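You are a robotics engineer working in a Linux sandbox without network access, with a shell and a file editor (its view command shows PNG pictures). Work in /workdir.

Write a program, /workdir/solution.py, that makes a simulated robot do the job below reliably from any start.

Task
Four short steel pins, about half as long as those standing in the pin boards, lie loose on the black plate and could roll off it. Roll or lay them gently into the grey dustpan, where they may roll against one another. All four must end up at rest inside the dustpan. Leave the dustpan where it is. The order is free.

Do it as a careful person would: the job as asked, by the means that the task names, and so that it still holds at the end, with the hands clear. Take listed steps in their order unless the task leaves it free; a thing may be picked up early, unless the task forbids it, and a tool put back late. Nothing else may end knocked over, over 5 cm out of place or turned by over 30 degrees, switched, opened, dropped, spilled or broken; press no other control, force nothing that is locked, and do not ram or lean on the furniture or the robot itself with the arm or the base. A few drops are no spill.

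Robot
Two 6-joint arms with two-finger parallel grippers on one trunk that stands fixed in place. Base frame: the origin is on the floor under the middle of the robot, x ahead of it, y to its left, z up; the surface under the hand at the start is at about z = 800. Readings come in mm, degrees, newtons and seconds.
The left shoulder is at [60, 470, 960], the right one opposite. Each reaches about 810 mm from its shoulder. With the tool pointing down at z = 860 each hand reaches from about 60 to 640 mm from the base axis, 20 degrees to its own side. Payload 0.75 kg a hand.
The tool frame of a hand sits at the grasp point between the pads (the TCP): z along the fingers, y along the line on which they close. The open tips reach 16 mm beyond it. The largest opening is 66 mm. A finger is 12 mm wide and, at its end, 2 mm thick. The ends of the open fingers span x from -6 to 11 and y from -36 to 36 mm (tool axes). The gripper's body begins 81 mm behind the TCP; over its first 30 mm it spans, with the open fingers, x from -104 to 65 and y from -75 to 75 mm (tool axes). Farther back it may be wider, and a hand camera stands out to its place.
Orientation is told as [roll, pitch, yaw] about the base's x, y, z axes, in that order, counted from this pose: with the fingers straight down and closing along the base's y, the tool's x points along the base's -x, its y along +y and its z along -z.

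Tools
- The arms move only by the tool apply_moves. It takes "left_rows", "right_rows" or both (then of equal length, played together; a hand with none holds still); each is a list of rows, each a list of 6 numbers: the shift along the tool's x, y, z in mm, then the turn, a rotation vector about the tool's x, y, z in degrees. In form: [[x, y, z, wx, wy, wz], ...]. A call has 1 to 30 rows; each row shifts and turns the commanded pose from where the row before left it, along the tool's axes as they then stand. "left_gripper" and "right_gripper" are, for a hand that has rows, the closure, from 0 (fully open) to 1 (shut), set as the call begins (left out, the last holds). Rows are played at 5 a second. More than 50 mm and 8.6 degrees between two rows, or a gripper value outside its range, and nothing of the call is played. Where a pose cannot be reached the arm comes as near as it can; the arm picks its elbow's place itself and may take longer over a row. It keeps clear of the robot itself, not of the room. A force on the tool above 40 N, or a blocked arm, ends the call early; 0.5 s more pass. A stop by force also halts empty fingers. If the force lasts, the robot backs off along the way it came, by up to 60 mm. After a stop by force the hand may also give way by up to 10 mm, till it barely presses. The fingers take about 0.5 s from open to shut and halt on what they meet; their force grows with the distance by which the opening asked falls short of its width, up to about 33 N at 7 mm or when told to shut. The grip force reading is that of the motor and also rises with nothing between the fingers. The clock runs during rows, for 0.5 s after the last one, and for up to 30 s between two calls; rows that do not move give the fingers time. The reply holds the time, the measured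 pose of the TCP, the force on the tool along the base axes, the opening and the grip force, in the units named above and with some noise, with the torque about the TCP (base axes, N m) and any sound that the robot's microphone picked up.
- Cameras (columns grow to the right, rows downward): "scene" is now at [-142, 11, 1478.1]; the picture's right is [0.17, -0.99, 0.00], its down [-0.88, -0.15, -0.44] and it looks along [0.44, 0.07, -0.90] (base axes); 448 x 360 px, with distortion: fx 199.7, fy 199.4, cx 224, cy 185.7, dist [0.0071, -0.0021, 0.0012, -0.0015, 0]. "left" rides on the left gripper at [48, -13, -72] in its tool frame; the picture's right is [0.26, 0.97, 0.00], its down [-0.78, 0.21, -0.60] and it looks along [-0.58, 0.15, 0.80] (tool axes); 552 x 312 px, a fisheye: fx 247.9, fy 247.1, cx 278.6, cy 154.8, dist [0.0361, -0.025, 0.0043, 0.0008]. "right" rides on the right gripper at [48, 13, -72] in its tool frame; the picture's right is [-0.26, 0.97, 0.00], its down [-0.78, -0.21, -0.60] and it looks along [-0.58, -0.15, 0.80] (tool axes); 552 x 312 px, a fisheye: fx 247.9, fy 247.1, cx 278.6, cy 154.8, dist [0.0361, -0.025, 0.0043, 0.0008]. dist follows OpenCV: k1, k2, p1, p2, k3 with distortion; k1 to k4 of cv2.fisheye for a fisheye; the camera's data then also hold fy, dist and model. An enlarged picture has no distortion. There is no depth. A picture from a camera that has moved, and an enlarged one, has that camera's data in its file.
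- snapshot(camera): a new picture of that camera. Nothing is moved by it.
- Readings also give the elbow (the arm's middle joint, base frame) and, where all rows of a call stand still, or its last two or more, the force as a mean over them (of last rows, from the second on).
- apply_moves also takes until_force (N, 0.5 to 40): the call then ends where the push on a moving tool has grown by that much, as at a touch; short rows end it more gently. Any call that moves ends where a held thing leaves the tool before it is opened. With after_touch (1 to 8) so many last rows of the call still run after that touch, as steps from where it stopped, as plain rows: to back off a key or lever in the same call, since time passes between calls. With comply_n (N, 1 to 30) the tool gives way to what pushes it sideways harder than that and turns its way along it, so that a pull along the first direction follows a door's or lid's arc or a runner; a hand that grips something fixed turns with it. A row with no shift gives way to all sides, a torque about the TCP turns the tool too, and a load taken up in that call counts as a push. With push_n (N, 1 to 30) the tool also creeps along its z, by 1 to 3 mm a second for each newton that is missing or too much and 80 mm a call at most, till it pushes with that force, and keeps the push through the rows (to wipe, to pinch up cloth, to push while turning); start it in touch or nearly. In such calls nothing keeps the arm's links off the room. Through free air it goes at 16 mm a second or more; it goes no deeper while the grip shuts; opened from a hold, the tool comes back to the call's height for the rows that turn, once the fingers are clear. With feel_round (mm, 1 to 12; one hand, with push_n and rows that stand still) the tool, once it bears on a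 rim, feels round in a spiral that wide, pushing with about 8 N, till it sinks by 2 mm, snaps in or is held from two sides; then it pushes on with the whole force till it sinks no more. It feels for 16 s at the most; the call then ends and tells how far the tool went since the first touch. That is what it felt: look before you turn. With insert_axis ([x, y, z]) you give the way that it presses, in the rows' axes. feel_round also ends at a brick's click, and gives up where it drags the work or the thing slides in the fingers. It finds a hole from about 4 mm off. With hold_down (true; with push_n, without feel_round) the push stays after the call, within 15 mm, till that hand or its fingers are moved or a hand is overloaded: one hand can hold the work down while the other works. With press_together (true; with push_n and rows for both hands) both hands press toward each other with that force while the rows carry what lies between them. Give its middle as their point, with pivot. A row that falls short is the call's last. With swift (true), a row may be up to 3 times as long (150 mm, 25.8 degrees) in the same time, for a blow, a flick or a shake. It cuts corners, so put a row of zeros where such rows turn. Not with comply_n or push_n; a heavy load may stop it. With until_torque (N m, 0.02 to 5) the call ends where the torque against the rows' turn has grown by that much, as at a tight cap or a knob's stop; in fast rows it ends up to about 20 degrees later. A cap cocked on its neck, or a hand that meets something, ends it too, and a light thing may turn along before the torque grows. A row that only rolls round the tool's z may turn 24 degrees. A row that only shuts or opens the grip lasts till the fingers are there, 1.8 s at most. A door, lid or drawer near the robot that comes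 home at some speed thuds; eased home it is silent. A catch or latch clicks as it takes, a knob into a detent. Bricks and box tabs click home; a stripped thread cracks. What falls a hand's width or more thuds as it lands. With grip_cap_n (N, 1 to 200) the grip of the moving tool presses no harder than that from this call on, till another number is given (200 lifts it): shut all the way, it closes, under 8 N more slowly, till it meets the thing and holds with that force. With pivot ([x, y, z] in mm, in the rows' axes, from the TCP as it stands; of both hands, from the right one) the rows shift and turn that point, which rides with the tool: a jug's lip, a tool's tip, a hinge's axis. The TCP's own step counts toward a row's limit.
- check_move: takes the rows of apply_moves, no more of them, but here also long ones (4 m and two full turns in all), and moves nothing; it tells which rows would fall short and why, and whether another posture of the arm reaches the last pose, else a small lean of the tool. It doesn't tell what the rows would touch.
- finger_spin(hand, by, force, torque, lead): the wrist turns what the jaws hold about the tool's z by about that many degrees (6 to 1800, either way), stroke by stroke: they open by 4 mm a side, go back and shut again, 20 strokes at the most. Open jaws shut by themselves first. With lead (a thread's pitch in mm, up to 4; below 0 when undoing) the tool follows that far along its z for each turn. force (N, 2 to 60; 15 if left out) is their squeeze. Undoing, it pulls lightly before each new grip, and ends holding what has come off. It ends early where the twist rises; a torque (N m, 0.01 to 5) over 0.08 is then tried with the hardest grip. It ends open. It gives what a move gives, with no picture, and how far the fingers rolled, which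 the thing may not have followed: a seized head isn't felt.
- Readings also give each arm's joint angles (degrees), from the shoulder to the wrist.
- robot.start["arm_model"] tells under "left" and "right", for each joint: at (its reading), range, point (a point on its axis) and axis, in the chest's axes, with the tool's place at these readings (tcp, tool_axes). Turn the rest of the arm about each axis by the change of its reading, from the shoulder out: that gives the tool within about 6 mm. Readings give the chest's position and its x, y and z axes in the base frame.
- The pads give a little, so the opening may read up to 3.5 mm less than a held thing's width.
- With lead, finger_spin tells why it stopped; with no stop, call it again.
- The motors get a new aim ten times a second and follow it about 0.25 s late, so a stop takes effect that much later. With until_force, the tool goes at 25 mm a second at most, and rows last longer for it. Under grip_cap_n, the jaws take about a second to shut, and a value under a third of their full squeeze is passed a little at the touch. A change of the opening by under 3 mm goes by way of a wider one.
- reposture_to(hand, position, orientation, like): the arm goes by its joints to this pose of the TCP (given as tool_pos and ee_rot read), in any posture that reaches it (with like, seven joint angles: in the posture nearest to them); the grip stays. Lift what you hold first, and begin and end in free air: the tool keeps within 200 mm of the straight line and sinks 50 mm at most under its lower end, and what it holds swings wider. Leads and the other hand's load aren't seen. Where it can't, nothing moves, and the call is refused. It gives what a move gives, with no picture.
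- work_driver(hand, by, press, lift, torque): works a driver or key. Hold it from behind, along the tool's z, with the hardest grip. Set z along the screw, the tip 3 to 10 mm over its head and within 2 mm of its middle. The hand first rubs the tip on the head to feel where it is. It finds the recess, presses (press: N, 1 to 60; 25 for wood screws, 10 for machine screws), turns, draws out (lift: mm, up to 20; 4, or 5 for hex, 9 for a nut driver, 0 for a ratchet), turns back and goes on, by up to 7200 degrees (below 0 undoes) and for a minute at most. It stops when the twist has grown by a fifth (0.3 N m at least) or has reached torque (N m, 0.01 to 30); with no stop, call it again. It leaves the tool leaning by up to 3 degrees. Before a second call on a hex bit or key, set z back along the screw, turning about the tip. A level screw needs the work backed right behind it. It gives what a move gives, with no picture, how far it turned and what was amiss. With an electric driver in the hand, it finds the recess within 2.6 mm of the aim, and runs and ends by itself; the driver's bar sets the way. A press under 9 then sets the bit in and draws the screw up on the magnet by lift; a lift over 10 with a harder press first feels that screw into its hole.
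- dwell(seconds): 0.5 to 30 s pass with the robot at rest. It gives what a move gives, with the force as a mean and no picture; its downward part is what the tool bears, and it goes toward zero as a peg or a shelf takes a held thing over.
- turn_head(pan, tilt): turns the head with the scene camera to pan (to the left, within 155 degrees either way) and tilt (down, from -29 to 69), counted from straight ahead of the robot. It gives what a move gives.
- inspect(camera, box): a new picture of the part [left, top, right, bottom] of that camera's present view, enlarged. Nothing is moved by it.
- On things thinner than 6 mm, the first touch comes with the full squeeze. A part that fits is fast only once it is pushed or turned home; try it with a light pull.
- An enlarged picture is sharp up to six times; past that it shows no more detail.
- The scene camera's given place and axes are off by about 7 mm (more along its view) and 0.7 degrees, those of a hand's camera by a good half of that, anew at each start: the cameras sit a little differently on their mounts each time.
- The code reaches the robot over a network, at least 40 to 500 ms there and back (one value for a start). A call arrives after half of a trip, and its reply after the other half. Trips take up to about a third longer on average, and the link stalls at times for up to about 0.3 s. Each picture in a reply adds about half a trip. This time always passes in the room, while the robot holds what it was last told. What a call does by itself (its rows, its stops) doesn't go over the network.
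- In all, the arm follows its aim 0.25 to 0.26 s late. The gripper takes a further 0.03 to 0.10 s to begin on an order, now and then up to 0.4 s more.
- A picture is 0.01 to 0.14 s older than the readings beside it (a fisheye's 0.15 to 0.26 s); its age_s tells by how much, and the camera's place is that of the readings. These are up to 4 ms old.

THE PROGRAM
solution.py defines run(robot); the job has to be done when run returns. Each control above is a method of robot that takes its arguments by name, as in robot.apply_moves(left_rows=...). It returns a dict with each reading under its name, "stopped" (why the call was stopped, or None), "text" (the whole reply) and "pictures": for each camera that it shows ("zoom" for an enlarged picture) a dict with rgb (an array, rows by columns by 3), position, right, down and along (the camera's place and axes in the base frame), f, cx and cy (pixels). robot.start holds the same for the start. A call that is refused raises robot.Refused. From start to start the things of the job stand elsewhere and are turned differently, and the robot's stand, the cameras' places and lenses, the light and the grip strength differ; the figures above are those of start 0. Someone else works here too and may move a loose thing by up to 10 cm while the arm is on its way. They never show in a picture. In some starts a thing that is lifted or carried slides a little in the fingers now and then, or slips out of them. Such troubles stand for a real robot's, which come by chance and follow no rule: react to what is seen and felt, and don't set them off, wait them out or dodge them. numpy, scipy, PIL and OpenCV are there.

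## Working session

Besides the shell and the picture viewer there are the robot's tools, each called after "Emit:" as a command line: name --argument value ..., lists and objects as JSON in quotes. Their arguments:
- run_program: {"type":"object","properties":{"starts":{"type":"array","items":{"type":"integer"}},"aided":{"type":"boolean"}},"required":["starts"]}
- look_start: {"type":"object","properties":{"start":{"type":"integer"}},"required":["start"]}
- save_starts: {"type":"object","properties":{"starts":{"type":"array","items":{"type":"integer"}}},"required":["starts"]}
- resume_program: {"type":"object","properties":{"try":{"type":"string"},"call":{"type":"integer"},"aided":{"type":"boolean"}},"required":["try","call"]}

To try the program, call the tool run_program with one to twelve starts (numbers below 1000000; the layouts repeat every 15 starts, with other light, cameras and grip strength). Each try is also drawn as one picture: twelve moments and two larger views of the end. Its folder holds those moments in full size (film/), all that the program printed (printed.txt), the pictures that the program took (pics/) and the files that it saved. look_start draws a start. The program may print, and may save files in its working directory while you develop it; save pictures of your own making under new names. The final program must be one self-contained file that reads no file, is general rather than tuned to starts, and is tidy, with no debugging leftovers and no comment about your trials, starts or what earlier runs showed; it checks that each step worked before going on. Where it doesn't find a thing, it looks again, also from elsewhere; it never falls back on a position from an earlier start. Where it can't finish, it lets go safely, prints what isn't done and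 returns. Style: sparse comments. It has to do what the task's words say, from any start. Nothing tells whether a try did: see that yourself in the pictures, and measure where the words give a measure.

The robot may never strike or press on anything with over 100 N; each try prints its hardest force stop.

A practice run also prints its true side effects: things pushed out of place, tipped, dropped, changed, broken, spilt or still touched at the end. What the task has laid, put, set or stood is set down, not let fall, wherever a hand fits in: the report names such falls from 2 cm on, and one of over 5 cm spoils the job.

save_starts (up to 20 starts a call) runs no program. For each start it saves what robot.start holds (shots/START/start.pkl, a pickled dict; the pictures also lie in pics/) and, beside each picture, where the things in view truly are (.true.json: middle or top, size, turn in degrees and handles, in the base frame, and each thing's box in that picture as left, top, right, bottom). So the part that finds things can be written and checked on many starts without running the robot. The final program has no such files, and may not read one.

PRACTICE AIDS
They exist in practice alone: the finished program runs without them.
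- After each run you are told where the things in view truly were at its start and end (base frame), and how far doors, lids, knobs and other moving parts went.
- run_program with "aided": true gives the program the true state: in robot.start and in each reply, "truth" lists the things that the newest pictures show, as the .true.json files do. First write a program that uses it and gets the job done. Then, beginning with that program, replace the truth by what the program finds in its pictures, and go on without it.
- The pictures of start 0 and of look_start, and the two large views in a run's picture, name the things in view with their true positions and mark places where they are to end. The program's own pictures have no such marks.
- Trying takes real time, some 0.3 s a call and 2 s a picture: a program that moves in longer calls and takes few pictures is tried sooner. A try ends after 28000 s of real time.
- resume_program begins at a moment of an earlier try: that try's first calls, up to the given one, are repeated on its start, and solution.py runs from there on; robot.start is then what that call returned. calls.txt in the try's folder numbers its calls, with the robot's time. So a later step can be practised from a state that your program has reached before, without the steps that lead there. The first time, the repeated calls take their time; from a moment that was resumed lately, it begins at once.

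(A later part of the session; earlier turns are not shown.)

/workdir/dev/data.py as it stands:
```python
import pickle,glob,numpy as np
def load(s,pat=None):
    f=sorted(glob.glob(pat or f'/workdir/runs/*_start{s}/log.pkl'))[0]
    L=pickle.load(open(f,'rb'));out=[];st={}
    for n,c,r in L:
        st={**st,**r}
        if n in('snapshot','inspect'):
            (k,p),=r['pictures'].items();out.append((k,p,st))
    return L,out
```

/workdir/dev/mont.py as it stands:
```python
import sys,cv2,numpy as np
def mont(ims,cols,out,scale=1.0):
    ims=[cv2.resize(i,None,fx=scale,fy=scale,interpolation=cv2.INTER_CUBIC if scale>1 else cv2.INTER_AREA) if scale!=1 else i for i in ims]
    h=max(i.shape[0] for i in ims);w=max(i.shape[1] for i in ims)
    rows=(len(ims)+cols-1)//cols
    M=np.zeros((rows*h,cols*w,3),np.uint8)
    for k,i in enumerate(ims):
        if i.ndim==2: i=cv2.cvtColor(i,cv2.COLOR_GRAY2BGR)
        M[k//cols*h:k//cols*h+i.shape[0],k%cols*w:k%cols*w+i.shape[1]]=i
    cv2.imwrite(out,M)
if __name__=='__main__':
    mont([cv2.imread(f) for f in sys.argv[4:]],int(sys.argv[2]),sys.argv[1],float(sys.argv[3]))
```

```bash
cd /workdir && cat src/60_plan.py src/70_job.py
```

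```text
# `hold` is the pin in the hand: the hand's pitch, the pin's centre of mass in the tool frame,
# and whether its tip points along the hand's yaw (1) or against it (-1).
Hold = namedtuple("Hold", "pitch centre sign")
Grasp = namedtuple("Grasp", "cost pose opening hold")
Lay = namedtuple("Lay", "cost pose push")
Task = namedtuple("Task", "cost arm pin grasp taker relay")
RELEASE_OPENING = 29.0
PITCH_COSTS = {pitch: (pitch / 14) ** 2 for pitch in (0, 10, 18, 26, 33)}
RELAY_COST = 20.0


def options(**choices):
    return SimpleNamespace(**dict(zip(choices, np.array(list(itertools.product(*choices.values())), float).T)))


def cheapest(costs, surcharge):
    """The index and sum of the least cost plus surcharge(index), which is never negative."""
    best, least = None, np.inf
    for i in np.argsort(costs):
        if costs[i] >= least:
            break
        total = costs[i] + surcharge(i)
        if total < least:
            best, least = i, total
    return best, least


def shortfall(gap, least, wanted):
    return np.inf if gap < least else (3 * max(wanted - gap, 0) / (wanted - least)) ** 2


def pan_gap(pan, points):
    """The least distance of points from the dustpan's walls, comb and handle."""
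    local = to_local(pan, points)
    u, v, z = local[:, 0], np.abs(local[:, 1]), local[:, 2]
    top = np.interp(u, [PAN_KNEE, PAN_NOSE], [PAN_WALL, 3])
    side = [np.maximum(PAN_BACK - u, u - PAN_LIP), np.abs(v - PAN_HALF + 1.5) - 1.5, z - top]
    back = [np.maximum(PAN_BACK - u, u - PAN_COMB), v - PAN_HALF, z - PAN_WALL]
    walls = np.linalg.norm(np.maximum([side, back], 0), axis=1).min()
    local[:, 2] = np.maximum(z, HANDLE[:, 2].mean())
    return min(walls, segment_distance(local, *HANDLE).min() - HANDLE_R)


def in_pan(pan, pin):
    u, v, _ = to_local(pan, to_base(pin, [0, 0, 0]))
    return PAN_BACK < u < PAN_NOSE and abs(v) < PAN_HALF


def ground(pan, pin):
    return PAN_FLOOR if in_pan(pan, pin) else 0.0


def pins_gap(pan, pins, points):
    spines = (pin_ends(pin, ground(pan, pin) + PIN_R) for pin in pins)
    return min((segment_distance(points, *ends).min() - PIN_R for ends in spines), default=np.inf)


def tip_depth(axes, opening):
    """How far the lowest corner of the fingertips lies below the TCP."""
    ups = axes[..., 2, :]
    return -TIP_Z * ups[..., 2] - np.minimum(*(x * ups[..., 0] for x in FINGER[0, 1:3])) \
        + (opening / 2 + FINGER[0, 4]) * np.abs(ups[..., 1])


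def hold_at(pose, pin, height):
    """The hold on a pin that fingers at this pose have pulled into their middle."""
    centre = (to_base(pin, [0, 0, height]) - pose[:3]) @ tool_axes(pose)
    return Hold(pose[5], centre * [1, 0, 1], np.sign(heading(pose[3]) @ heading(pin[2])))


def held_pin(pose, hold):
    """Points along the axis of the held pin."""
    return on_tool(pose, hold.centre) + np.outer(np.linspace(PIN_BUTT, PIN_TIP, 22) * hold.sign, heading(pose[3]))


def plan_grasp(arm, pan, pin, others, pitch):
    """The best way for this arm to grasp a pin at this pitch, or None."""
    o = options(flip=(0, 180), roll=(0, -10, 10, -20, 20), along=(0, -10, 10, -20, 20),
                near=(11, 6, 2, -2), far=(11, 6, 2, -2))
    opening = 2 * PIN_R + o.near + o.far
    poses = np.c_[np.zeros((len(o.flip), 3)), arm.unwound(pin[2] + o.flip), o.roll, np.full(len(o.flip), pitch)]
    axes = tool_axes(poses)
    floor = ground(pan, pin)
    aim = np.c_[np.full(len(poses), FINGER[0, 1:3].mean()), (o.near - o.far) / 2, np.zeros(len(poses))]
    poses[:, :3] = to_base(pin, np.outer(o.along, [1, 0, 0]) + (floor + PIN_R) * UP) - np.einsum("nij,nj->ni", axes, aim)
    poses[:, :3] += axes[:, :, 2] * ((PLATE_Z + floor + tip_depth(axes, opening) - poses[:, 2]) / axes[:, 2, 2])[:, None]
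    costs = arm.strain(poses) + (o.along / 7) ** 2 + (o.roll / 9) ** 2 + ((11 - o.near) / 5) ** 2 + ((11 - o.far) / 5) ** 2
    costs[opening < 2 * PIN_R + 4] = np.inf

    def surcharge(i):
        fingers, body = (on_tool(poses[i], points) for points in hand_points(opening[i]))
        tips = fingers[fingers[:, 2] < PLATE_Z + floor + PIN_R] * [1, 1, 0] + (PLATE_Z + floor + PIN_R) * UP
        return (shortfall(pan_gap(pan, np.vstack([fingers, body])), 2.5, 10)
                + shortfall(min(body[:, 2].min() - PLATE_Z, pins_gap(pan, [pin, *others], body)), 4, 10)
                + shortfall(pins_gap(pan, others, tips), -5, 5))

    i, cost = cheapest(costs, surcharge)
    return None if i is None else Grasp(cost, poses[i], opening[i], hold_at(poses[i], pin, floor + PIN_R))


def lay_poses(arm, hold, middles, yaws, rolls, floor):
    """Hand poses that bring the held pin's middle down to these places."""
    poses = np.c_[middles, arm.unwound(yaws), rolls, np.full(len(middles), hold.pitch)]
    axes = tool_axes(poses)
    poses[:, :3] += (floor + PIN_R) * UP - axes @ hold.centre - hold.sign * (PIN_BUTT + PIN_TIP) / 2 * heading(yaws)
    poses[:, 2] = np.maximum(poses[:, 2], PLATE_Z + floor + tip_depth(axes, RELEASE_OPENING))
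    return poses


def plan_lay(arm, hold, pan, laid, to_come):
    """The best place in the dustpan, in front of the pins there, that leaves room for those to come."""
    o = options(u=range(-40, 61, 5), v=(0, -14, 14), flip=(90, -90), skew=(0, -8, 8), roll=range(-24, 25, 6))
    poses = lay_poses(arm, hold, to_base(pan, np.c_[o.u, o.v, 0 * o.u]), pan[2] + o.flip + o.skew, o.roll, PAN_FLOOR)
    spines = [to_local(pan, line(*pin_ends(pin), 10)) for pin in laid]
    front = np.full(len(poses), -np.inf)
    for spine in spines:
        slope = np.tan(np.radians(o.skew))[:, None]
        front = np.maximum(front, (spine[:, 0] + (spine[:, 1] - o.v[:, None]) * slope).max(axis=1))
    push = np.maximum(front + LAY_PITCH - o.u, 0)
    costs = (arm.strain(poses) + (o.v / 14) ** 2 + (o.skew / 4) ** 2 + (push / 12) ** 2 + (o.u + 40) / 40
             + (np.maximum(o.u - LAST_SLOT + LAY_PITCH * to_come, 0) / 8) ** 2)
    costs[(o.u < PAN_BACK + 38 + 24 * len(laid)) | (o.u + np.abs(o.skew) * 1.5 > 60) | (push > 45)] = np.inf
    fingers, body = hand_points(RELEASE_OPENING)

    def surcharge(i):
        hand = on_tool(poses[i], np.vstack([fingers, body]))
        return (shortfall(pan_gap(pan, hand), 5, 12)
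                + shortfall(pins_gap(pan, laid, hand[len(fingers):]), 4, 10))

    i, cost = cheapest(costs, surcharge)
    if i is None:
        return None
    return Lay(cost, poses[i], np.maximum(front[i] + LAY_PITCH + 8 - o.u[i], 0) * heading(pan[2]))


def plan_set_down(arm, hold, pan, others, spots, takers):
    """The best free spot on the plate from which one of the takers can pick the pin up."""
    o = options(spot=range(len(spots)), yaw=range(-60, 61, 15), roll=(0, -10, 10))
    poses = lay_poses(arm, hold, spots[o.spot.astype(int)], o.yaw, o.roll, 0)
    upright = poses * [1, 1, 1, 1, 0, 0]
    costs = arm.strain(poses) + np.min([taker.strain(upright) for taker in takers], axis=0) + (o.yaw / 25) ** 2
    points = np.vstack(hand_points(2 * PIN_R + 22))

    def surcharge(i):
        space = np.vstack([on_tool(poses[i], points), held_pin(poses[i], hold)])
        return shortfall(min(pan_gap(pan, space), pins_gap(pan, others, space)), 20, 40)

    i, cost = cheapest(costs, surcharge)
    return None if i is None else Lay(cost, poses[i], np.zeros(3))


def carry_height(start, goal, hold, pan, pins):
    """The lowest height of the TCP at which hand and pin pass over all that lies on the way."""
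    points = np.vstack(hand_points(2 * PIN_R))
    path = [start, *between(start, goal, 15)]
    swept = np.vstack([np.vstack([on_tool(pose, points), held_pin(pose, hold) - PIN_R * UP]) - pose[2] * UP for pose in path])
    for z in PLATE_Z + np.arange(60, 130, 5):
        if min(pan_gap(pan, swept + z * UP), pins_gap(pan, pins, swept + z * UP)) > 18:
            break
    return z


def plan_task(arms, pan, loose, laid):
    """Which pin to take next, with which arm, and whether it goes by way of the plate."""
    def lay_cost(arm, hold):
        lay = plan_lay(arm, hold, pan, laid, max(PIN_COUNT - len(laid) - 1, 0))
        return lay.cost if lay else np.inf

    ease = {arm: min(cost + lay_cost(arm, Hold(pitch, np.array([3, 0, 5.5]), 1))
                     for pitch, cost in PITCH_COSTS.items()) for arm in arms}
    taker = min(arms, key=ease.get)
    tasks = []
    for pin in loose:
        others = [other for other in loose + laid if other is not pin]
        ways = []
        for arm, (pitch, cost) in itertools.product(arms, PITCH_COSTS.items()):
            grasp = plan_grasp(arm, pan, pin, others, pitch)
            if grasp:
                ways.append(Task(cost + grasp.cost + lay_cost(arm, grasp.hold), arm, pin, grasp, arm, False))
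                ways.append(Task(cost + grasp.cost + RELAY_COST + ease[taker], arm, pin, grasp, taker, True))
        tasks += sorted((way for way in ways if way.cost < np.inf), key=lambda way: way.cost)[:1]
    # The arm on the handle's side goes first, as the rear places are the nearer ones for it.
    return min(tasks, key=lambda t: (t.relay, to_local(pan, t.taker.shoulder)[0], t.cost), default=None)


class Job:
    def __init__(self, robot):
        self.robot = robot
        self.arms = [Arm(robot, hand) for hand in SIDE]
        self.overview = self.pan = self.spots = None
        self.first_views = []
        self.shift = None
        self.loose, self.laid = [], []
        self.hold = None

    def park(self, arm):
        pose = arm.pose
        if np.linalg.norm(pose[:3] - arm.rest[:3]) > 40:
            clear = backed_off(pose, 25)
            arm.move(clear, step=8)
            arm.move(shifted(clear, max(PLATE_Z + 120 - clear[2], 0) * UP), arm.rest, step=35)

    def zoom(self, centre, width):
        x, y = self.overview.project(np.array(centre))
        box = [round(edge) for edge in (x - width / 2, y - 0.4 * width, x + width / 2, y + 0.4 * width)]
        return View(self.robot.inspect(camera="scene", box=box)["pictures"]["zoom"])

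    def survey(self):
        """Find the dustpan and the pins with the head's camera."""
        if self.overview is None:
            self.robot.turn_head(pan=0, tilt=50)
            self.overview = View(self.robot.snapshot(camera="scene")["pictures"]["scene"])
        views = [self.zoom([430, y, PLATE_Z], 160) for y in (240, -240)]
        for guess in pan_guesses(views):
            close = self.zoom(to_base(guess, [0, 0, 0]), 110)
            fit, share, count = fit_pan(close, guess, np.array([30, 30, 10, 8, 0.5, 0.5]), 25, range(-6, 7, 3))
            if share > 0.7 and count > 100:
                break
        else:
            raise Setback("the dustpan is not in sight")
        shift = np.zeros(3) if self.shift is None else self.shift
        for view in (*views, close):
            view.position += shift + fit[3] * UP
            view.axes = turn([*fit[4:], 0]) @ view.axes
        pan = fit[:3] + shift
        self.laid = [moved_with(pin, self.pan, pan) for pin in self.laid]
        self.pan = pan
        for view in views:
            hide_pan(view, pan)
        self.loose = distinct_pins(c for view in views for c in pin_candidates(view) if c[0] > 0.68)

    def calibrate(self, arm):
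        """Hold the fingertips in front of the dustpan and learn the errors of arm and camera."""
        centre = to_base(self.pan, [0, 0, 180])
        yaw = arm.unwound(bearing(centre - arm.shoulder))
        for pitch, aside in itertools.product((15, 22, 29), (0, 20, -20)):
            back = 175 * np.tan(np.radians(29 + pitch))
            pose = np.r_[centre - back * heading(yaw) + aside * heading(yaw + 90), yaw, 0, pitch]
            if arm.stretch(pose) < 570:
                arm.move(pose, opening=30, step=40)
                view = arm.picture()
                if arm.find_mount(view):
                    pan = arm.sight_pan(arm.place_camera(view), self.pan, (15, 15, 5, 6, 4, 4))
                    if pan is not None:
                        return pan - self.pan
        raise Setback(f"the {arm.hand} hand cannot make out the dustpan")

    def pick(self, arm, pin, grasp):
        pose, expected = grasp.pose, pin
        height = ground(self.pan, pin) + PIN_R

        def follow():
            seen = refind_pin(arm.look(), pin)
            if seen is None or np.linalg.norm(seen[:2] - expected[:2]) > 28:
                raise Setback("the pin is no longer where it was")
            return seen, moved_with(pose, pin, seen)

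        def aside():
            return abs((arm.pose[:3] - pose[:3]) @ tool_axes(pose)[:, 1])

        arm.move(backed_off(pose, 85), opening=grasp.opening, step=35)
        pin, pose = follow()
        for _ in range(4):
            arm.move(backed_off(pose, 32), step=15)
            pin, pose = follow()
            if aside() < 2.5:
                break
        arm.move(shifted(pose, -1.5 * UP), step=9)
        pin, pose = follow()
        if arm.pose[2] > pose[2] + 5 or aside() > 9:
            raise Setback("the fingers did not come down around the pin")
        arm.grip(0)
        if not arm.holding:
            arm.grip(grasp.opening)
            raise Setback("the fingers did not close on the pin")
        self.hold = hold_at(shifted(arm.pose, max(pose[2] - arm.pose[2], 0) * UP), pin, height)
        arm.move(backed_off(arm.pose, 25), step=8)

    def carry(self, arm, lay, pins):
        start, goal = arm.pose, shifted(lay.pose, lay.push)
        start[2] = goal[2] = max(carry_height(start, goal, self.hold, self.pan, pins), PLATE_Z + 80)
        arm.move(start, step=15)
        arm.move(goal, step=22)
        if not arm.holding:
            raise Setback("the pin has left the fingers")

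    def put_down(self, arm, pose, push):
        entry = shifted(pose, push)
        arm.move(shifted(entry, 32 * UP), step=12)
        arm.settle(shifted(entry, 32 * UP), 2.5)
        arm.move(shifted(entry, 8 * UP), step=8)
        if push.any():
            arm.move(shifted(pose, 7 * UP), step=5)
        arm.move(pose, step=4)
        if arm.pose[2] > pose[2] + 3:
            arm.move(pose, step=4)
        pose, hold = arm.pose, self.hold
        arm.grip(RELEASE_OPENING)
        self.hold = None
        return np.array([*on_tool(pose, hold.centre)[:2], bearing(hold.sign * heading(pose[3]))])

    def lay_in_pan(self, arm, others):
        lay = plan_lay(arm, self.hold, self.pan, self.laid, max(PIN_COUNT - len(self.laid) - 1, 0))
        if lay is None:
            raise Setback("there is no place for the pin within reach")
        self.carry(arm, lay, others)
        view = arm.look()
        spine = held_pin(arm.pose, self.hold)
        view.hide(np.vstack([spine + PIN_R * d for d in np.vstack([np.eye(3), -np.eye(3)])]), 8)
        pan = arm.sight_pan(view, self.pan, (8, 8, 2, 4, 1.5, 1.5))
        if pan is None or np.linalg.norm(pan[:2] - self.pan[:2]) > 25:
            raise Setback("the dustpan is not where it was")
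        pin = self.put_down(arm, moved_with(lay.pose, self.pan, pan), lay.push)
        pin = moved_with(pin, pan, self.pan)
        front = to_local(self.pan, to_base(pin, [0, 0, 0]))[0] - LAY_PITCH
        for other in reversed(self.laid):
            u = to_local(self.pan, to_base(other, [0, 0, 0]))[0]
            other += min(front - u, 0) * heading(self.pan[2])
            front = min(u, front) - 2 * PIN_R
        self.laid.append(pin)

    def set_aside(self, arm, others, takers):
        lay = plan_set_down(arm, self.hold, self.pan, others, self.spots, takers)
        if lay is None:
            raise Setback("there is no free spot on the plate within reach")
        self.carry(arm, lay, others)
        self.put_down(arm, lay.pose, lay.push)

    def step(self):
        """One round of looking and acting. True once all pins are seen in the dustpan."""
        for arm in self.arms:
            if arm.holding and self.hold:
                self.set_aside(arm, self.loose + self.laid, self.arms)
            self.park(arm)
        self.survey()
        if self.shift is None:
            shifts = []
            for arm in self.arms:
                shifts.append(self.calibrate(arm))
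                self.park(arm)
            self.shift = np.mean(shifts, axis=0) * [1, 1, 0]
            return False
        if self.spots is None:
            ends = sorted((to_base(pin, [0, 0, 0]) for pin in self.loose), key=lambda p: p[1])
            self.spots = np.vstack([line(ends[0], ends[-1], 20) + [ahead, 0, 0] for ahead in (20, 60)])
        if not self.loose:
            return True
        task = plan_task(self.arms, self.pan, self.loose, self.laid)
        if task is None:
            raise Setback("no pin can be grasped")
        self.loose = [pin for pin in self.loose if pin is not task.pin]
        self.pick(task.arm, task.pin, task.grasp)
        if task.relay:
            self.set_aside(task.arm, self.loose + self.laid, [task.taker])
        else:
            self.lay_in_pan(task.arm, self.loose + self.laid)
        return False


def run(robot):
    job = Job(robot)
    for _ in range(16):
        try:
            if job.step():
                print("All four pins lie in the dustpan.")
                return
        except (Setback, robot.Refused) as trouble:
            print(f"Looking again: {trouble}.")
    print("Not done.")
```

```bash
cd /workdir && cat dev/wrap.py dev/lib.py dev/mk.sh dev/b7.py; ls runs
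```

```text
# ---- development wrapper
import pickle, traceback
np.set_printoptions(suppress=True, linewidth=220, precision=1)
_run = run
LOG = []; TR = {}; NOTES = []
class Proxy:
    def __init__(s, r): s.r = r; s.start = r.start; s.Refused = r.Refused; LOG.append(('start', None, r.start)); TR['t'] = 0; TR['truth'] = r.start.get('truth', [])
    def __getattr__(s, n):
        def f(**k):
            r = getattr(s.r, n)(**k); LOG.append((n, k, r)); TR['t'] = r.get('time', TR['t'])
            if r.get('truth'): TR['truth'] = r['truth']
            return r
        return f
def truth():
    return _truth().replace(' t90', '').replace(' a0)', ')').replace(' a-0)', ')')
def _truth():
    T = TR['truth']; P = [t for t in T if 'top' in t and t['name'] == 'dustpan']
    if not P: return 'no pan'
    pan = np.array([*P[0]['top'][:2], P[0]['yaw']]); out = f'pan{pan}'
    for t in T:
        if t['name'].startswith('short'):
            c = np.array(t['centre']); l = to_local(pan, c)
            out += f" in({l[0]:.0f},{l[1]:.0f},{l[2]:.0f} a{wrap(t['yaw']-pan[2],180):.0f} t{t['tilt']})" if abs(l[0]) < 135 and abs(l[1]) < 125 else f" ({c[0]:.0f},{c[1]:.0f},{l[2]:.0f} a{t['yaw']+90:.0f} t{t['tilt']})"
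    return out
_print = print; FILE = []
def say(*a):
    if not FILE: FILE.append(open('trace.txt', 'w'))
    _print(f"[{len(LOG)-1} {TR['t']:.0f}s]", *a, file=FILE[0], flush=True)
def print(*a): say('>>>', *a); _print(f"[{len(LOG)-1}]", *a)
def hook(obj, name, after):
    f = getattr(obj, name) if not isinstance(obj, dict) else obj[name]
    def g(*a, **k):
        r = f(*a, **k); after(r, *a, **k); return r
    if isinstance(obj, dict): obj[name] = g
    else: setattr(obj, name, g)
def note(kind, **k): NOTES.append(dict(kind=kind, call=len(LOG) - 1, truth=TR['truth'], **k))
def after_move(r, a, *t, **k):
    F = LOG[-1][2][a.hand + '_wrist_force']; note('move', hand=a.hand, target=t[-1], pose=a.pose, F=F, stretch=a.stretch(a.pose), w=a.opening)
    say('   move', a.hand[0], t[-1], 'err', a.pose - t[-1], f'F{np.linalg.norm(F):.0f} w{a.opening}', truth() if a.holding and a.pose[2] < 835 else '')
hook(Arm, 'move', after_move)
hook(Arm, 'grip', lambda r, a, o: (say('   grip', o, a.opening, truth()), note('grip', hand=a.hand, pose=a.pose, o=o, w=a.opening)))
hook(Arm, 'sight_pan', lambda r, a, v, p, s: (say('   sight', r, 'exp', p, 'jerr', a.joint_error), note('sight', hand=a.hand, view=(v.position, v.axes), pan=r)))
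hook(Arm, 'look', lambda r, a: note('look', hand=a.hand, view=(r.position, r.axes), pose=a.pose, w=a.opening, mount=a.mount + a.mount_error))
hook(globals(), 'refind_pin', lambda r, v, p, *_: say('   refind', r, 'exp', p))
hook(globals(), 'plan_task', lambda t, *a: t and say('TASK', t.arm.hand, t.pin, f'cost{t.cost:.0f}', 'relay' if t.relay else '', t.grasp.pose, t.grasp.opening))
hook(Job, 'survey', lambda r, j, *a: (say('SURVEY', j.pan, 'loose', *j.loose, 'laid', *[np.r_[to_local(j.pan, to_base(p, [6.5, 0, 0]))[:2], wrap(p[2] - j.pan[2] - 90, 180)] for p in j.laid], '\n      truth', truth()), note('survey', pan=j.pan, loose=j.loose, laid=[p.copy() for p in j.laid], shift=j.shift)))
hook(Job, 'pick', lambda r, j, *a: (say('PICKED', j.hold.centre, truth()), note('picked', hold=tuple(j.hold))))
hook(Job, 'carry', lambda r, j, *a: say('CARRIED', truth()))
def run(robot):
    try: _run(Proxy(robot))
    except Exception: traceback.print_exc(); print(traceback.format_exc())
    print('END', truth(), 'maxF', round(max(np.linalg.norm(n['F']) for n in NOTES if n['kind'] == 'move')))
    for n, k, r in LOG:
        for p in r.get('pictures', {}).values(): p['rgb'] = cv2.imencode('.png', p['rgb'])[1]
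    pickle.dump((LOG, NOTES), open('trace.pkl', 'wb'))
import glob,sys
sys.path.insert(0,'/workdir/dev')
exec(''.join(open(f).read() for f in sorted(glob.glob('/workdir/src/*.py'))))
from mont import mont
from data import *
import time
np.set_printoptions(suppress=True,linewidth=200,precision=1)
def rot_of(rpy): return Rotation.from_euler('xyz',rpy,degrees=True).as_matrix()@DOWN_POSE
def bgr(p): return np.ascontiguousarray(p['rgb'][:,:,::-1])
def dots(im,px,col,S=1):
    for u in px:
        if np.abs(u).max()<3000: cv2.circle(im,tuple(int(round((a+.5)*S-.5)) for a in u),1 if S>1 else 0,col,-1)
def mount_of(start,h):
    m=start['arm_model'][h];R=Rotation.from_matrix(np.array(m['tool_axes']).T).as_matrix();v=View(start['pictures'][h])
    return R.T@(v.position-start[h+'_tool_pos']),R.T@v.axes
def trace(s,run='*'):
    f=sorted(glob.glob(f'/workdir/runs/{run}_start{s}/trace.pkl'))[-1];LOG,N=pickle.load(open(f,'rb'))
    for n,k,r in LOG:
        for p in r.get('pictures',{}).values(): p['rgb']=cv2.imdecode(p['rgb'],1)
    return LOG,N
def pic(LOG,i): return list(LOG[i][2]['pictures'].values())[0]
def fitsize(im,w=552): return cv2.resize(im,(w,int(im.shape[0]*w/im.shape[1])),interpolation=cv2.INTER_CUBIC)
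def look_view(L,n):
    v=View(pic(L,n['call']));v.position,v.axes=n['view']
    sec=finger_sections(np.linspace(TIP_Z,-70,10))
    for side,i in itertools.product((1,-1),range(9)): v.hide(on_tool(n['pose'],finger_corners(n['w'],side,sec[i:i+2])),4)
    return v
#!/bin/bash
cd /workdir; if [ "$1" = final ]; then cat src/*.py > solution.py; else cat src/*.py dev/wrap.py $2 > solution.py; fi; python3 -c "import solution"
exec(open('dev/lib.py').read())
class Fake: pass
for s in range(15,30):
    L,o=load(s);P=[t for t in L[0][2]['truth'] if 'top' in t][0];pan=np.array([*P['top'][:2],P['yaw']])
    T=[np.array([t['centre'][0]-6,t['centre'][1],0.]) for t in o[0][2]['truth'] if t['name'].startswith('short')]
    rb=Fake();rb.start=L[0][2];arms={h:Arm(rb,h) for h in SIDE}
    order=sorted(T,key=lambda p:(to_local(pan,arms['left' if p[1]>0 else 'right'].shoulder)[0],abs(p[1])));laid=[]
    print(s-15,pan);t0=time.time()
    for k,pin in enumerate(order):
        a=arms['left' if pin[1]>0 else 'right'];best=None
        for arm in (a,):
          for pitch in PITCHES:
            g=plan_grasp(arm,pan,pin,order[k+1:],pitch)
            l=g and plan_lay(arm,g.hold,pan,laid,3-k)
            if l and(best is None or g.cost+l.cost+(pitch/14)**2<best[0]): best=(g.cost+l.cost+(pitch/14)**2,g,l)
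        if not best:
            print('   ',a.hand,'none');u=[-20,-10,20,50][k];laid.append(np.array([*to_base(pan,[u,0,0])[:2],pan[2]+90]));pushv=0
            laid=[np.array([*to_base(pan,[min(to_local(pan,to_base(p,[0,0,0]))[0],u-31*(len(laid)-1-j)),0,0])[:2],p[2]]) for j,p in enumerate(laid)];continue
        c,g,l=best;mid=to_local(pan,held_pin(l.pose,g.hold).mean(axis=0))
        z=carry_height(g.pose,shifted(l.pose,l.push),g.hold,pan,order[k+1:]+laid)
        print('   ',a.hand[0],f'c{c:.0f} g{g.cost:.1f} w{g.opening} r{g.pose[4]} lay',l.pose[3:],mid,f'skew{wrap(l.pose[3]-pan[2]-90,180):.0f} push{np.linalg.norm(l.push):.0f} st{a.stretch(l.pose):.0f} z{z}')
        laid=[np.array([*to_base(pan,[min(to_local(pan,to_base(p,[0,0,0]))[0],mid[0]-31-22*(len(laid)-1-j)),0,0])[:2],p[2]]) for j,p in enumerate(laid)]
        laid.append(np.array([*on_tool(l.pose,g.hold.centre)[:2],l.pose[3]+(g.hold.sign<0)*180]))
    print(f'   {time.time()-t0:.1f}s')
002_start1
003_start1
004_start1
005_start4
006_start1
007_start15
007_start16
007_start17
007_start18
007_start19
007_start20
007_start21
007_start22
008_start23
008_start24
008_start25
008_start26
008_start27
008_start28
008_start29
009_start15
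009_start16
010_start1
011_start0
011_start11
011_start2
011_start3
011_start4
011_start7
```

```bash
cd /workdir && ls runs/011_start0 runs/011_start7; cat runs/011_start7/trace.txt | cut -c1-220 | head -90
```

```text
runs/011_start0:
calls.txt
film
film.png
pics
printed.txt
solution.py
trace.pkl
trace.txt

runs/011_start7:
calls.txt
film
film.png
pics
printed.txt
solution.py
trace.pkl
trace.txt
[1 2s]    move l [ 319.9  151.5 1074.5   -0.1    0.6   -0.4] err [ 0.   0.7 -2.3 -0.   0.2 -0.1] F21 w66.0 
[2 5s]    move l [ 190.  430. 1060.    0.    0.    0.] err [-0.   2.6 -0.2  0.1 -0.9  0.1] F12 w66.0 
[3 6s]    move r [ 260.1 -128.3 1129.1    0.    -0.5   -0.3] err [ 0.1  0.6 -1.9  0.1  0.  -0.2] F20 w65.9 
[4 9s]    move r [ 190. -430. 1060.    0.    0.    0.] err [-0.2 -2.5  0.3 -0.2  0.2 -0.2] F11 w65.9 
[9 11s] SURVEY [542.3  59.9  87.1] loose [ 337.5 -328.9    0.5] [ 338.5 -248.2    0.5] [336.  254.2  -0.2] [335.5 334.2   0. ] laid 
      truth pan[556.  57.  87.] (356,250,11) (355,-250,11) (356,330,11) (355,-330,11)
[10 16s]    move l [413.6 169.3 980.  -40.4   0.   15. ] err [-10.9 -11.4  -3.5  -0.4   0.1  -0.7] F17 w30.2 
[11 16s]    sight [558.4  61.7  87.1] exp [542.3  59.9  87.1] jerr [-0.  -0.7  1.4  0.  -2.2  0.9]
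[12 18s]    move l [ 403.6  157.5 1001.   -39.9   -0.2   15.8] err [-0.7 -0.5 -0.2 -0.3 -0.1 -0. ] F9 w30.2 
[13 21s]    move l [ 190.  430. 1060.    0.    0.    0.] err [ 1.5  1.5  2.9  0.6 -0.7  0.6] F11 w30.2 
[14 25s]    move r [428.6 -65.1 980.   47.7   0.   15. ] err [-8.2  7.6 -1.4  0.3 -0.1 -0.5] F22 w30.0 
[15 25s]    sight [554.7  61.5  87.1] exp [542.3  59.9  87.1] jerr [-1.4 -0.2  0.5  4.2 -0.7  0.5]
[16 27s]    move r [ 422.   -58.1 1003.5   45.8    4.2   14.8] err [ 0.4  1.1 -2.8  0.2  0.2  0. ] F9 w30.0 
[17 30s]    move r [ 190. -430. 1060.    0.    0.    0.] err [-2.  -0.2 -1.9  0.   0.6  0.8] F10 w30.0 
[20 30s] SURVEY [556.6  61.5  87.1] loose [350.  256.1  -0.2] [ 352.5 -246.8    0.5] [ 352.  -327.1    0.5] [349.  336.1   0.2] laid 
      truth pan[556.  57.  87.] (356,250,11) (355,-250,11) (356,330,11) (355,-330,11)
[20 30s] TASK left [349.  336.1   0.2] cost12  [348.7 336.1 817.8   0.2   0.   26. ] 44.0
[21 36s]    move l [348.7 336.1 902.8   0.2   0.   26. ] err [-2.3 -8.4  0.4 -0.7 -0.3  0. ] F7 w43.9 
[22 36s]    refind [348.  332.7  -0.8] exp [349.  336.1   0.2]
[23 38s]    move l [347.7 332.7 849.8  -0.8   0.   26. ] err [ 0.2  0.3 -1.1 -0.3 -0.2 -0.1] F8 w43.9 
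[24 38s]    refind None exp [348.  332.7  -0.8]
[24 38s] >>> Looking again: the pin is no longer where it was.
[25 40s]    move l [347.9 333.1 873.7  -1.1  -0.2  25.9] err [-2.6  1.7 -1.1  0.2  0.3 -0. ] F12 w43.9 
[26 42s]    move l [ 190.  430. 1060.    0.    0.    0.] err [-0.5  0.5  0.5 -0.  -0.4 -0.2] F9 w43.9 
[29 42s] SURVEY [556.6  61.5  87.1] loose [ 352.  -327.1    0.5] [ 352.5 -246.8    0.5] [416.5 282.9 356.8] [350.  255.8  -0.5] laid 
      truth pan[556.  57.  87.] (356,250,11) (355,-250,11) (422,277,11 a-4) (355,-330,11)
[29 42s] TASK left [350.  255.8  -0.5] cost17  [349.7 251.3 817.8  -0.5   0.   26. ] 35.0
[30 48s]    move l [349.7 251.3 902.8  -0.5   0.   26. ] err [-4.3 -5.1  0.8 -0.7 -0.  -0.1] F13 w35.0 
[31 48s]    refind [349.5 253.5  -1.2] exp [350.  255.8  -0.5]
[32 50s]    move l [349.1 249.  849.8  -1.2   0.   26. ] err [ 2.  -1.3  1.2 -0.1 -0.5  0.5] F8 w35.0 
[33 50s]    refind [351.5 252.7  -1.8] exp [349.5 253.5  -1.2]
[34 52s]    move l [351.  248.2 816.3  -1.8   0.   26. ] err [ 0.4 -1.2  2.1  0.3 -0.2  0.2] F15 w35.5 
[35 52s]    refind [361.5 253.9  -1.5] exp [351.5 252.7  -1.8]
[36 54s]    grip 0 20.8 pan[556.  57.  87.] (355,246,11 a-1) (355,-250,11) (423,285,11 a-5) (355,-330,11)
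[37 56s]    move l [352.  248.3 842.9  -1.5   0.2  26.1] err [-1.3  1.7 -6.2 -0.   0.4 -0.4] F13 w20.8 
[37 56s] PICKED [-5.3  0.  10.4] pan[556.  57.  87.] (354,248,30 a-1) (355,-250,11) (423,285,11 a-5) (355,-330,11)
[38 58s]    move l [350.7 250.  880.   -1.5   0.6  25.7] err [-0.1 -0.1 -0.1  0.1  0.  -0. ] F13 w20.8 
[39 61s]    move l [539.3  34.5 880.   -2.9 -18.   26.1] err [-2.3  0.3 -2.1 -0.1  0.2 -0.4] F28 w20.8 
[39 61s] CARRIED pan[556.  57.  87.] in(-27,16,71) (355,-250,11) (423,285,11 a-5) (355,-330,11)
[40 61s]    sight [561.8  55.2  87.1] exp [556.6  61.5  87.1] jerr [-0.1 -0.7  1.8  0.3 -2.9  1.1]
[41 63s]    move l [544.6  28.2 857.4  -2.9 -18.   26.1] err [ 2.1 -1.3  0.2  0.1 -0.1  0. ] F6 w20.8 
[42 64s]    move l [544.6  28.2 857.4  -2.9 -18.   26.1] err [-0.2  0.2 -3.3 -0.3  0.3 -0.2] F33 w20.8 
[43 65s]    move l [544.6  28.2 857.4  -2.9 -18.   26.1] err [-0.2  0.3  0.5  0.2 -0.   0. ] F34 w20.8 
[44 67s]    move l [544.6  28.2 833.4  -2.9 -18.   26.1] err [-0.2 -1.7  4.3 -0.3 -0.4  0.3] F7 w20.8 
[45 68s]    move l [544.6  28.2 825.4  -2.9 -18.   26.1] err [-0.3  0.6 -0.8 -0.   0.1  0. ] F5 w20.8 pan[556.  57.  87.] in(-31,8,19) (355,-250,11) (423,285,11 a-5) (355,-330,11)
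[46 70s]    grip 29.0 29.0 pan[556.  57.  87.] in(-32,7,14) (355,-250,11) (423,285,11 a-5) (355,-330,11)
[47 72s]    move l [544.4  35.8 849.4  -2.9 -18.1  26.2] err [ 1.3  3.4  0.4  0.2  0.5 -0.2] F17 w29.0 
[48 77s]    move l [ 190.  430. 1060.    0.    0.    0.] err [ 0.4  1.3 -0.5 -0.  -0.7  1.1] F11 w29.0 
[51 77s] SURVEY [556.5  61.9  87.1] loose [ 351.5 -327.1    0.5] [ 352.5 -246.8    0.5] [417.  292.5 355.2] laid [-29.4   0.3  -0. ] 
      truth pan[556.  57.  87.] in(-32,7,14) (355,-250,11) (423,285,11 a-5) (355,-330,11)
[51 77s] TASK left [417.  292.5 355.2] cost8  [416.7 292.5 817.8  -4.8   0.   26. ] 44.0
[52 82s]    move l [416.7 292.5 902.8  -4.8   0.   26. ] err [-2.7 -6.1 -3.2 -0.4 -0.1 -0.3] F14 w43.9 
[53 82s]    refind [413.1 287.6 354.8] exp [417.  292.5 355.2]
[54 84s]    move l [412.8 287.6 849.8  -5.2   0.   26. ] err [-0.1 -2.3  1.6 -0.  -0.2  0.1] F8 w43.9 
[55 84s]    refind [414.  287.1 354.2] exp [413.1 287.6 354.8]
[56 86s]    move l [413.7 287.1 816.3  -5.8   0.   26. ] err [-1.1 -1.   0.4 -0.1 -0.3  0.2] F9 w43.9 
[57 86s]    refind [419.5 286.6 354.2] exp [414.  287.1 354.2]
[58 88s]    grip 0 21.1 pan[556.  57.  87.] in(-32,7,14) (355,-250,11) (423,285,11 a-5) (355,-330,11)
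[59 90s]    move l [412.5 285.9 841.8  -5.9  -0.4  26.3] err [-1.5  2.3 -3.7  0.1  0.6 -1.1] F13 w21.1 
[59 90s] PICKED [-3.2  0.   9.1] pan[556.  57.  87.] in(-32,7,14) (355,-250,11) (420,287,33 a-5 t89) (355,-330,11)
[60 91s]    move l [411.  288.2 880.   -5.8   0.2  25.2] err [-0.8  2.1 -0.5  0.2  0.2  0.3] F12 w21.1 
[61 95s]    move l [529.7  73.6 880.   -2.9  -6.   26.3] err [-0.5 -2.  -1.8 -0.1  0.3 -0.5] F27 w21.1 
[61 95s] CARRIED pan[556.  57.  87.] in(-32,7,14) (355,-250,11) in(12,23,72) (355,-330,11)
[62 95s]    sight [559.6  55.6  87.1] exp [556.5  61.9  87.1] jerr [-0.1 -0.6  1.6  0.2 -2.7  1.2]
[63 96s]    move l [532.8  67.2 854.8  -2.9  -6.   26.3] err [ 0.7 -0.9  0.7  0.  -0.4  0.1] F7 w21.1 
[64 98s]    move l [532.8  67.2 830.8  -2.9  -6.   26.3] err [ 0.   1.4 -0.5  0.1  0.1  0.2] F4 w21.1 pan[556.  57.  87.] in(-32,7,14) (355,-250,11) in(9,18,25 a1) (355,-330,11)
[65 100s]    move l [531.8  47.7 829.8  -2.9  -6.   26.3] err [ 0.2  1.2  1.  -0.3 -0.1  0.1] F28 w21.1 pan[556.  57.  87.] in(-38,8,14) (355,-250,11) in(-11,18,26) (355,-330,11)
[66 102s]    move l [531.8  47.7 822.8  -2.9  -6.   26.3] err [ 0.5 -1.  -0.1 -0.1  0.2 -0. ] F20 w21.1 pan[556.  57.  87.] in(-52,7,14 a1) (355,-250,11) in(-13,18,17) (355,-330,11)
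[67 104s]    grip 29.0 29.1 pan[556.  57.  87.] in(-52,7,14 a1) (355,-250,11) in(-13,17,15) (355,-330,11)
[68 106s]    move l [532.7  48.9 848.5  -3.   -6.   26.4] err [ 0.1 -0.9  0.   0.1  0.1 -0.1] F8 w29.1 
[69 110s]    move l [ 190.  430. 1060.    0.    0.    0.] err [ 0.1  2.  -3.5  0.4 -0.5  0.8] F11 w29.1 
[72 110s] SURVEY [556.4  62.   87.1] loose [ 353.  -326.8    0.8] [ 353.  -246.4    0.5] laid [-42.    0.3  -0. ] [-11.   13.5  -0.1] 
      truth pan[556.  57.  87.] in(-52,7,14 a1) (355,-250,11) in(-13,17,15) (355,-330,11)
[72 110s] TASK right [ 353.  -326.8    0.8] cost26 relay [ 355.7 -326.7  816.     0.8    0.     0. ] 44.0
[73 116s]    move r [ 355.7 -326.7  901.     0.8    0.     0. ] err [ 1.4  0.4 -2.1  0.1 -0.2 -0.5] F13 w44.1 
[74 116s]    refind [ 344.5 -325.4   -1. ] exp [ 353.  -326.8    0.8]
[75 118s]    move r [ 347.2 -325.4  848.    -1.     0.     0. ] err [-1.3  2.4  2.6  0.6  0.   0.3] F7 w44.1 
[76 118s]    refind [ 344.5 -326.9   -1.2] exp [ 344.5 -325.4   -1. ]
[77 119s]    move r [ 347.2 -326.9  848.    -1.2    0.     0. ] err [-0.1  0.1 -1.  -0.3 -0.1 -0. ] F6 w44.1 
[78 119s]    refind [ 344.5 -326.9   -0.8] exp [ 344.5 -326.9   -1.2]
[79 121s]    move r [ 347.2 -326.9  814.5   -0.8    0.     0. ] err [ 0.7  0.8  0.9 -0.3  0.4 -0. ] F11 w43.6 
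[80 121s]    refind [ 345.9 -328.8   -0.5] exp [ 344.5 -326.9   -0.8]
[81 123s]    grip 0 20.7 pan[556.  57.  87.] in(-52,7,14 a1) (355,-250,11) in(-13,17,15) (356,-326,11 a-1)
[82 125s]    move r [ 347.8 -324.7  840.1   -1.1    0.5    0. ] err [-1.6 -2.9 -3.1  0.2 -0.5 -0.8] F13 w20.6 
[82 125s] PICKED [ 1.8 -0.   5. ] pan[556.  57.  87.] in(-52,7,14 a1) (355,-250,11) in(-13,17,15) (354,-330,33 a-1)
[83 126s]    move r [ 346.2 -327.6  880.    -0.9    0.    -0.7] err [-0.3 -1.4 -0.7 -0.1 -0.4  0.1] F12 w20.6 
[84 130s]    move r [366.1 -14.  880.  -30.   10.    0. ] err [-0.5  1.5  0.8  0.2 -0.   0.6] F22 w20.6 
[84 130s] CARRIED pan[556.  57.  87.] in(-52,7,14 a1) (355,-250,11) in(-13,17,15) (371,-18,77 a-30 t92)
[85 132s]    move r [366.1 -14.  850.6 -30.   10.    0. ] err [ 1.3 -0.2  1.1 -0.3  0.3 -0.2] F5 w20.6 
[86 133s]    move r [366.1 -14.  826.6 -30.   10.    0. ] err [-1.  -0.2 -0.3 -0.  -0.  -0. ] F5 w20.6 pan[556.  57.  87.] in(-52,7,14 a1) (355,-250,11) in(-13,17,15) (370,-19,22 a-30 t91)
```

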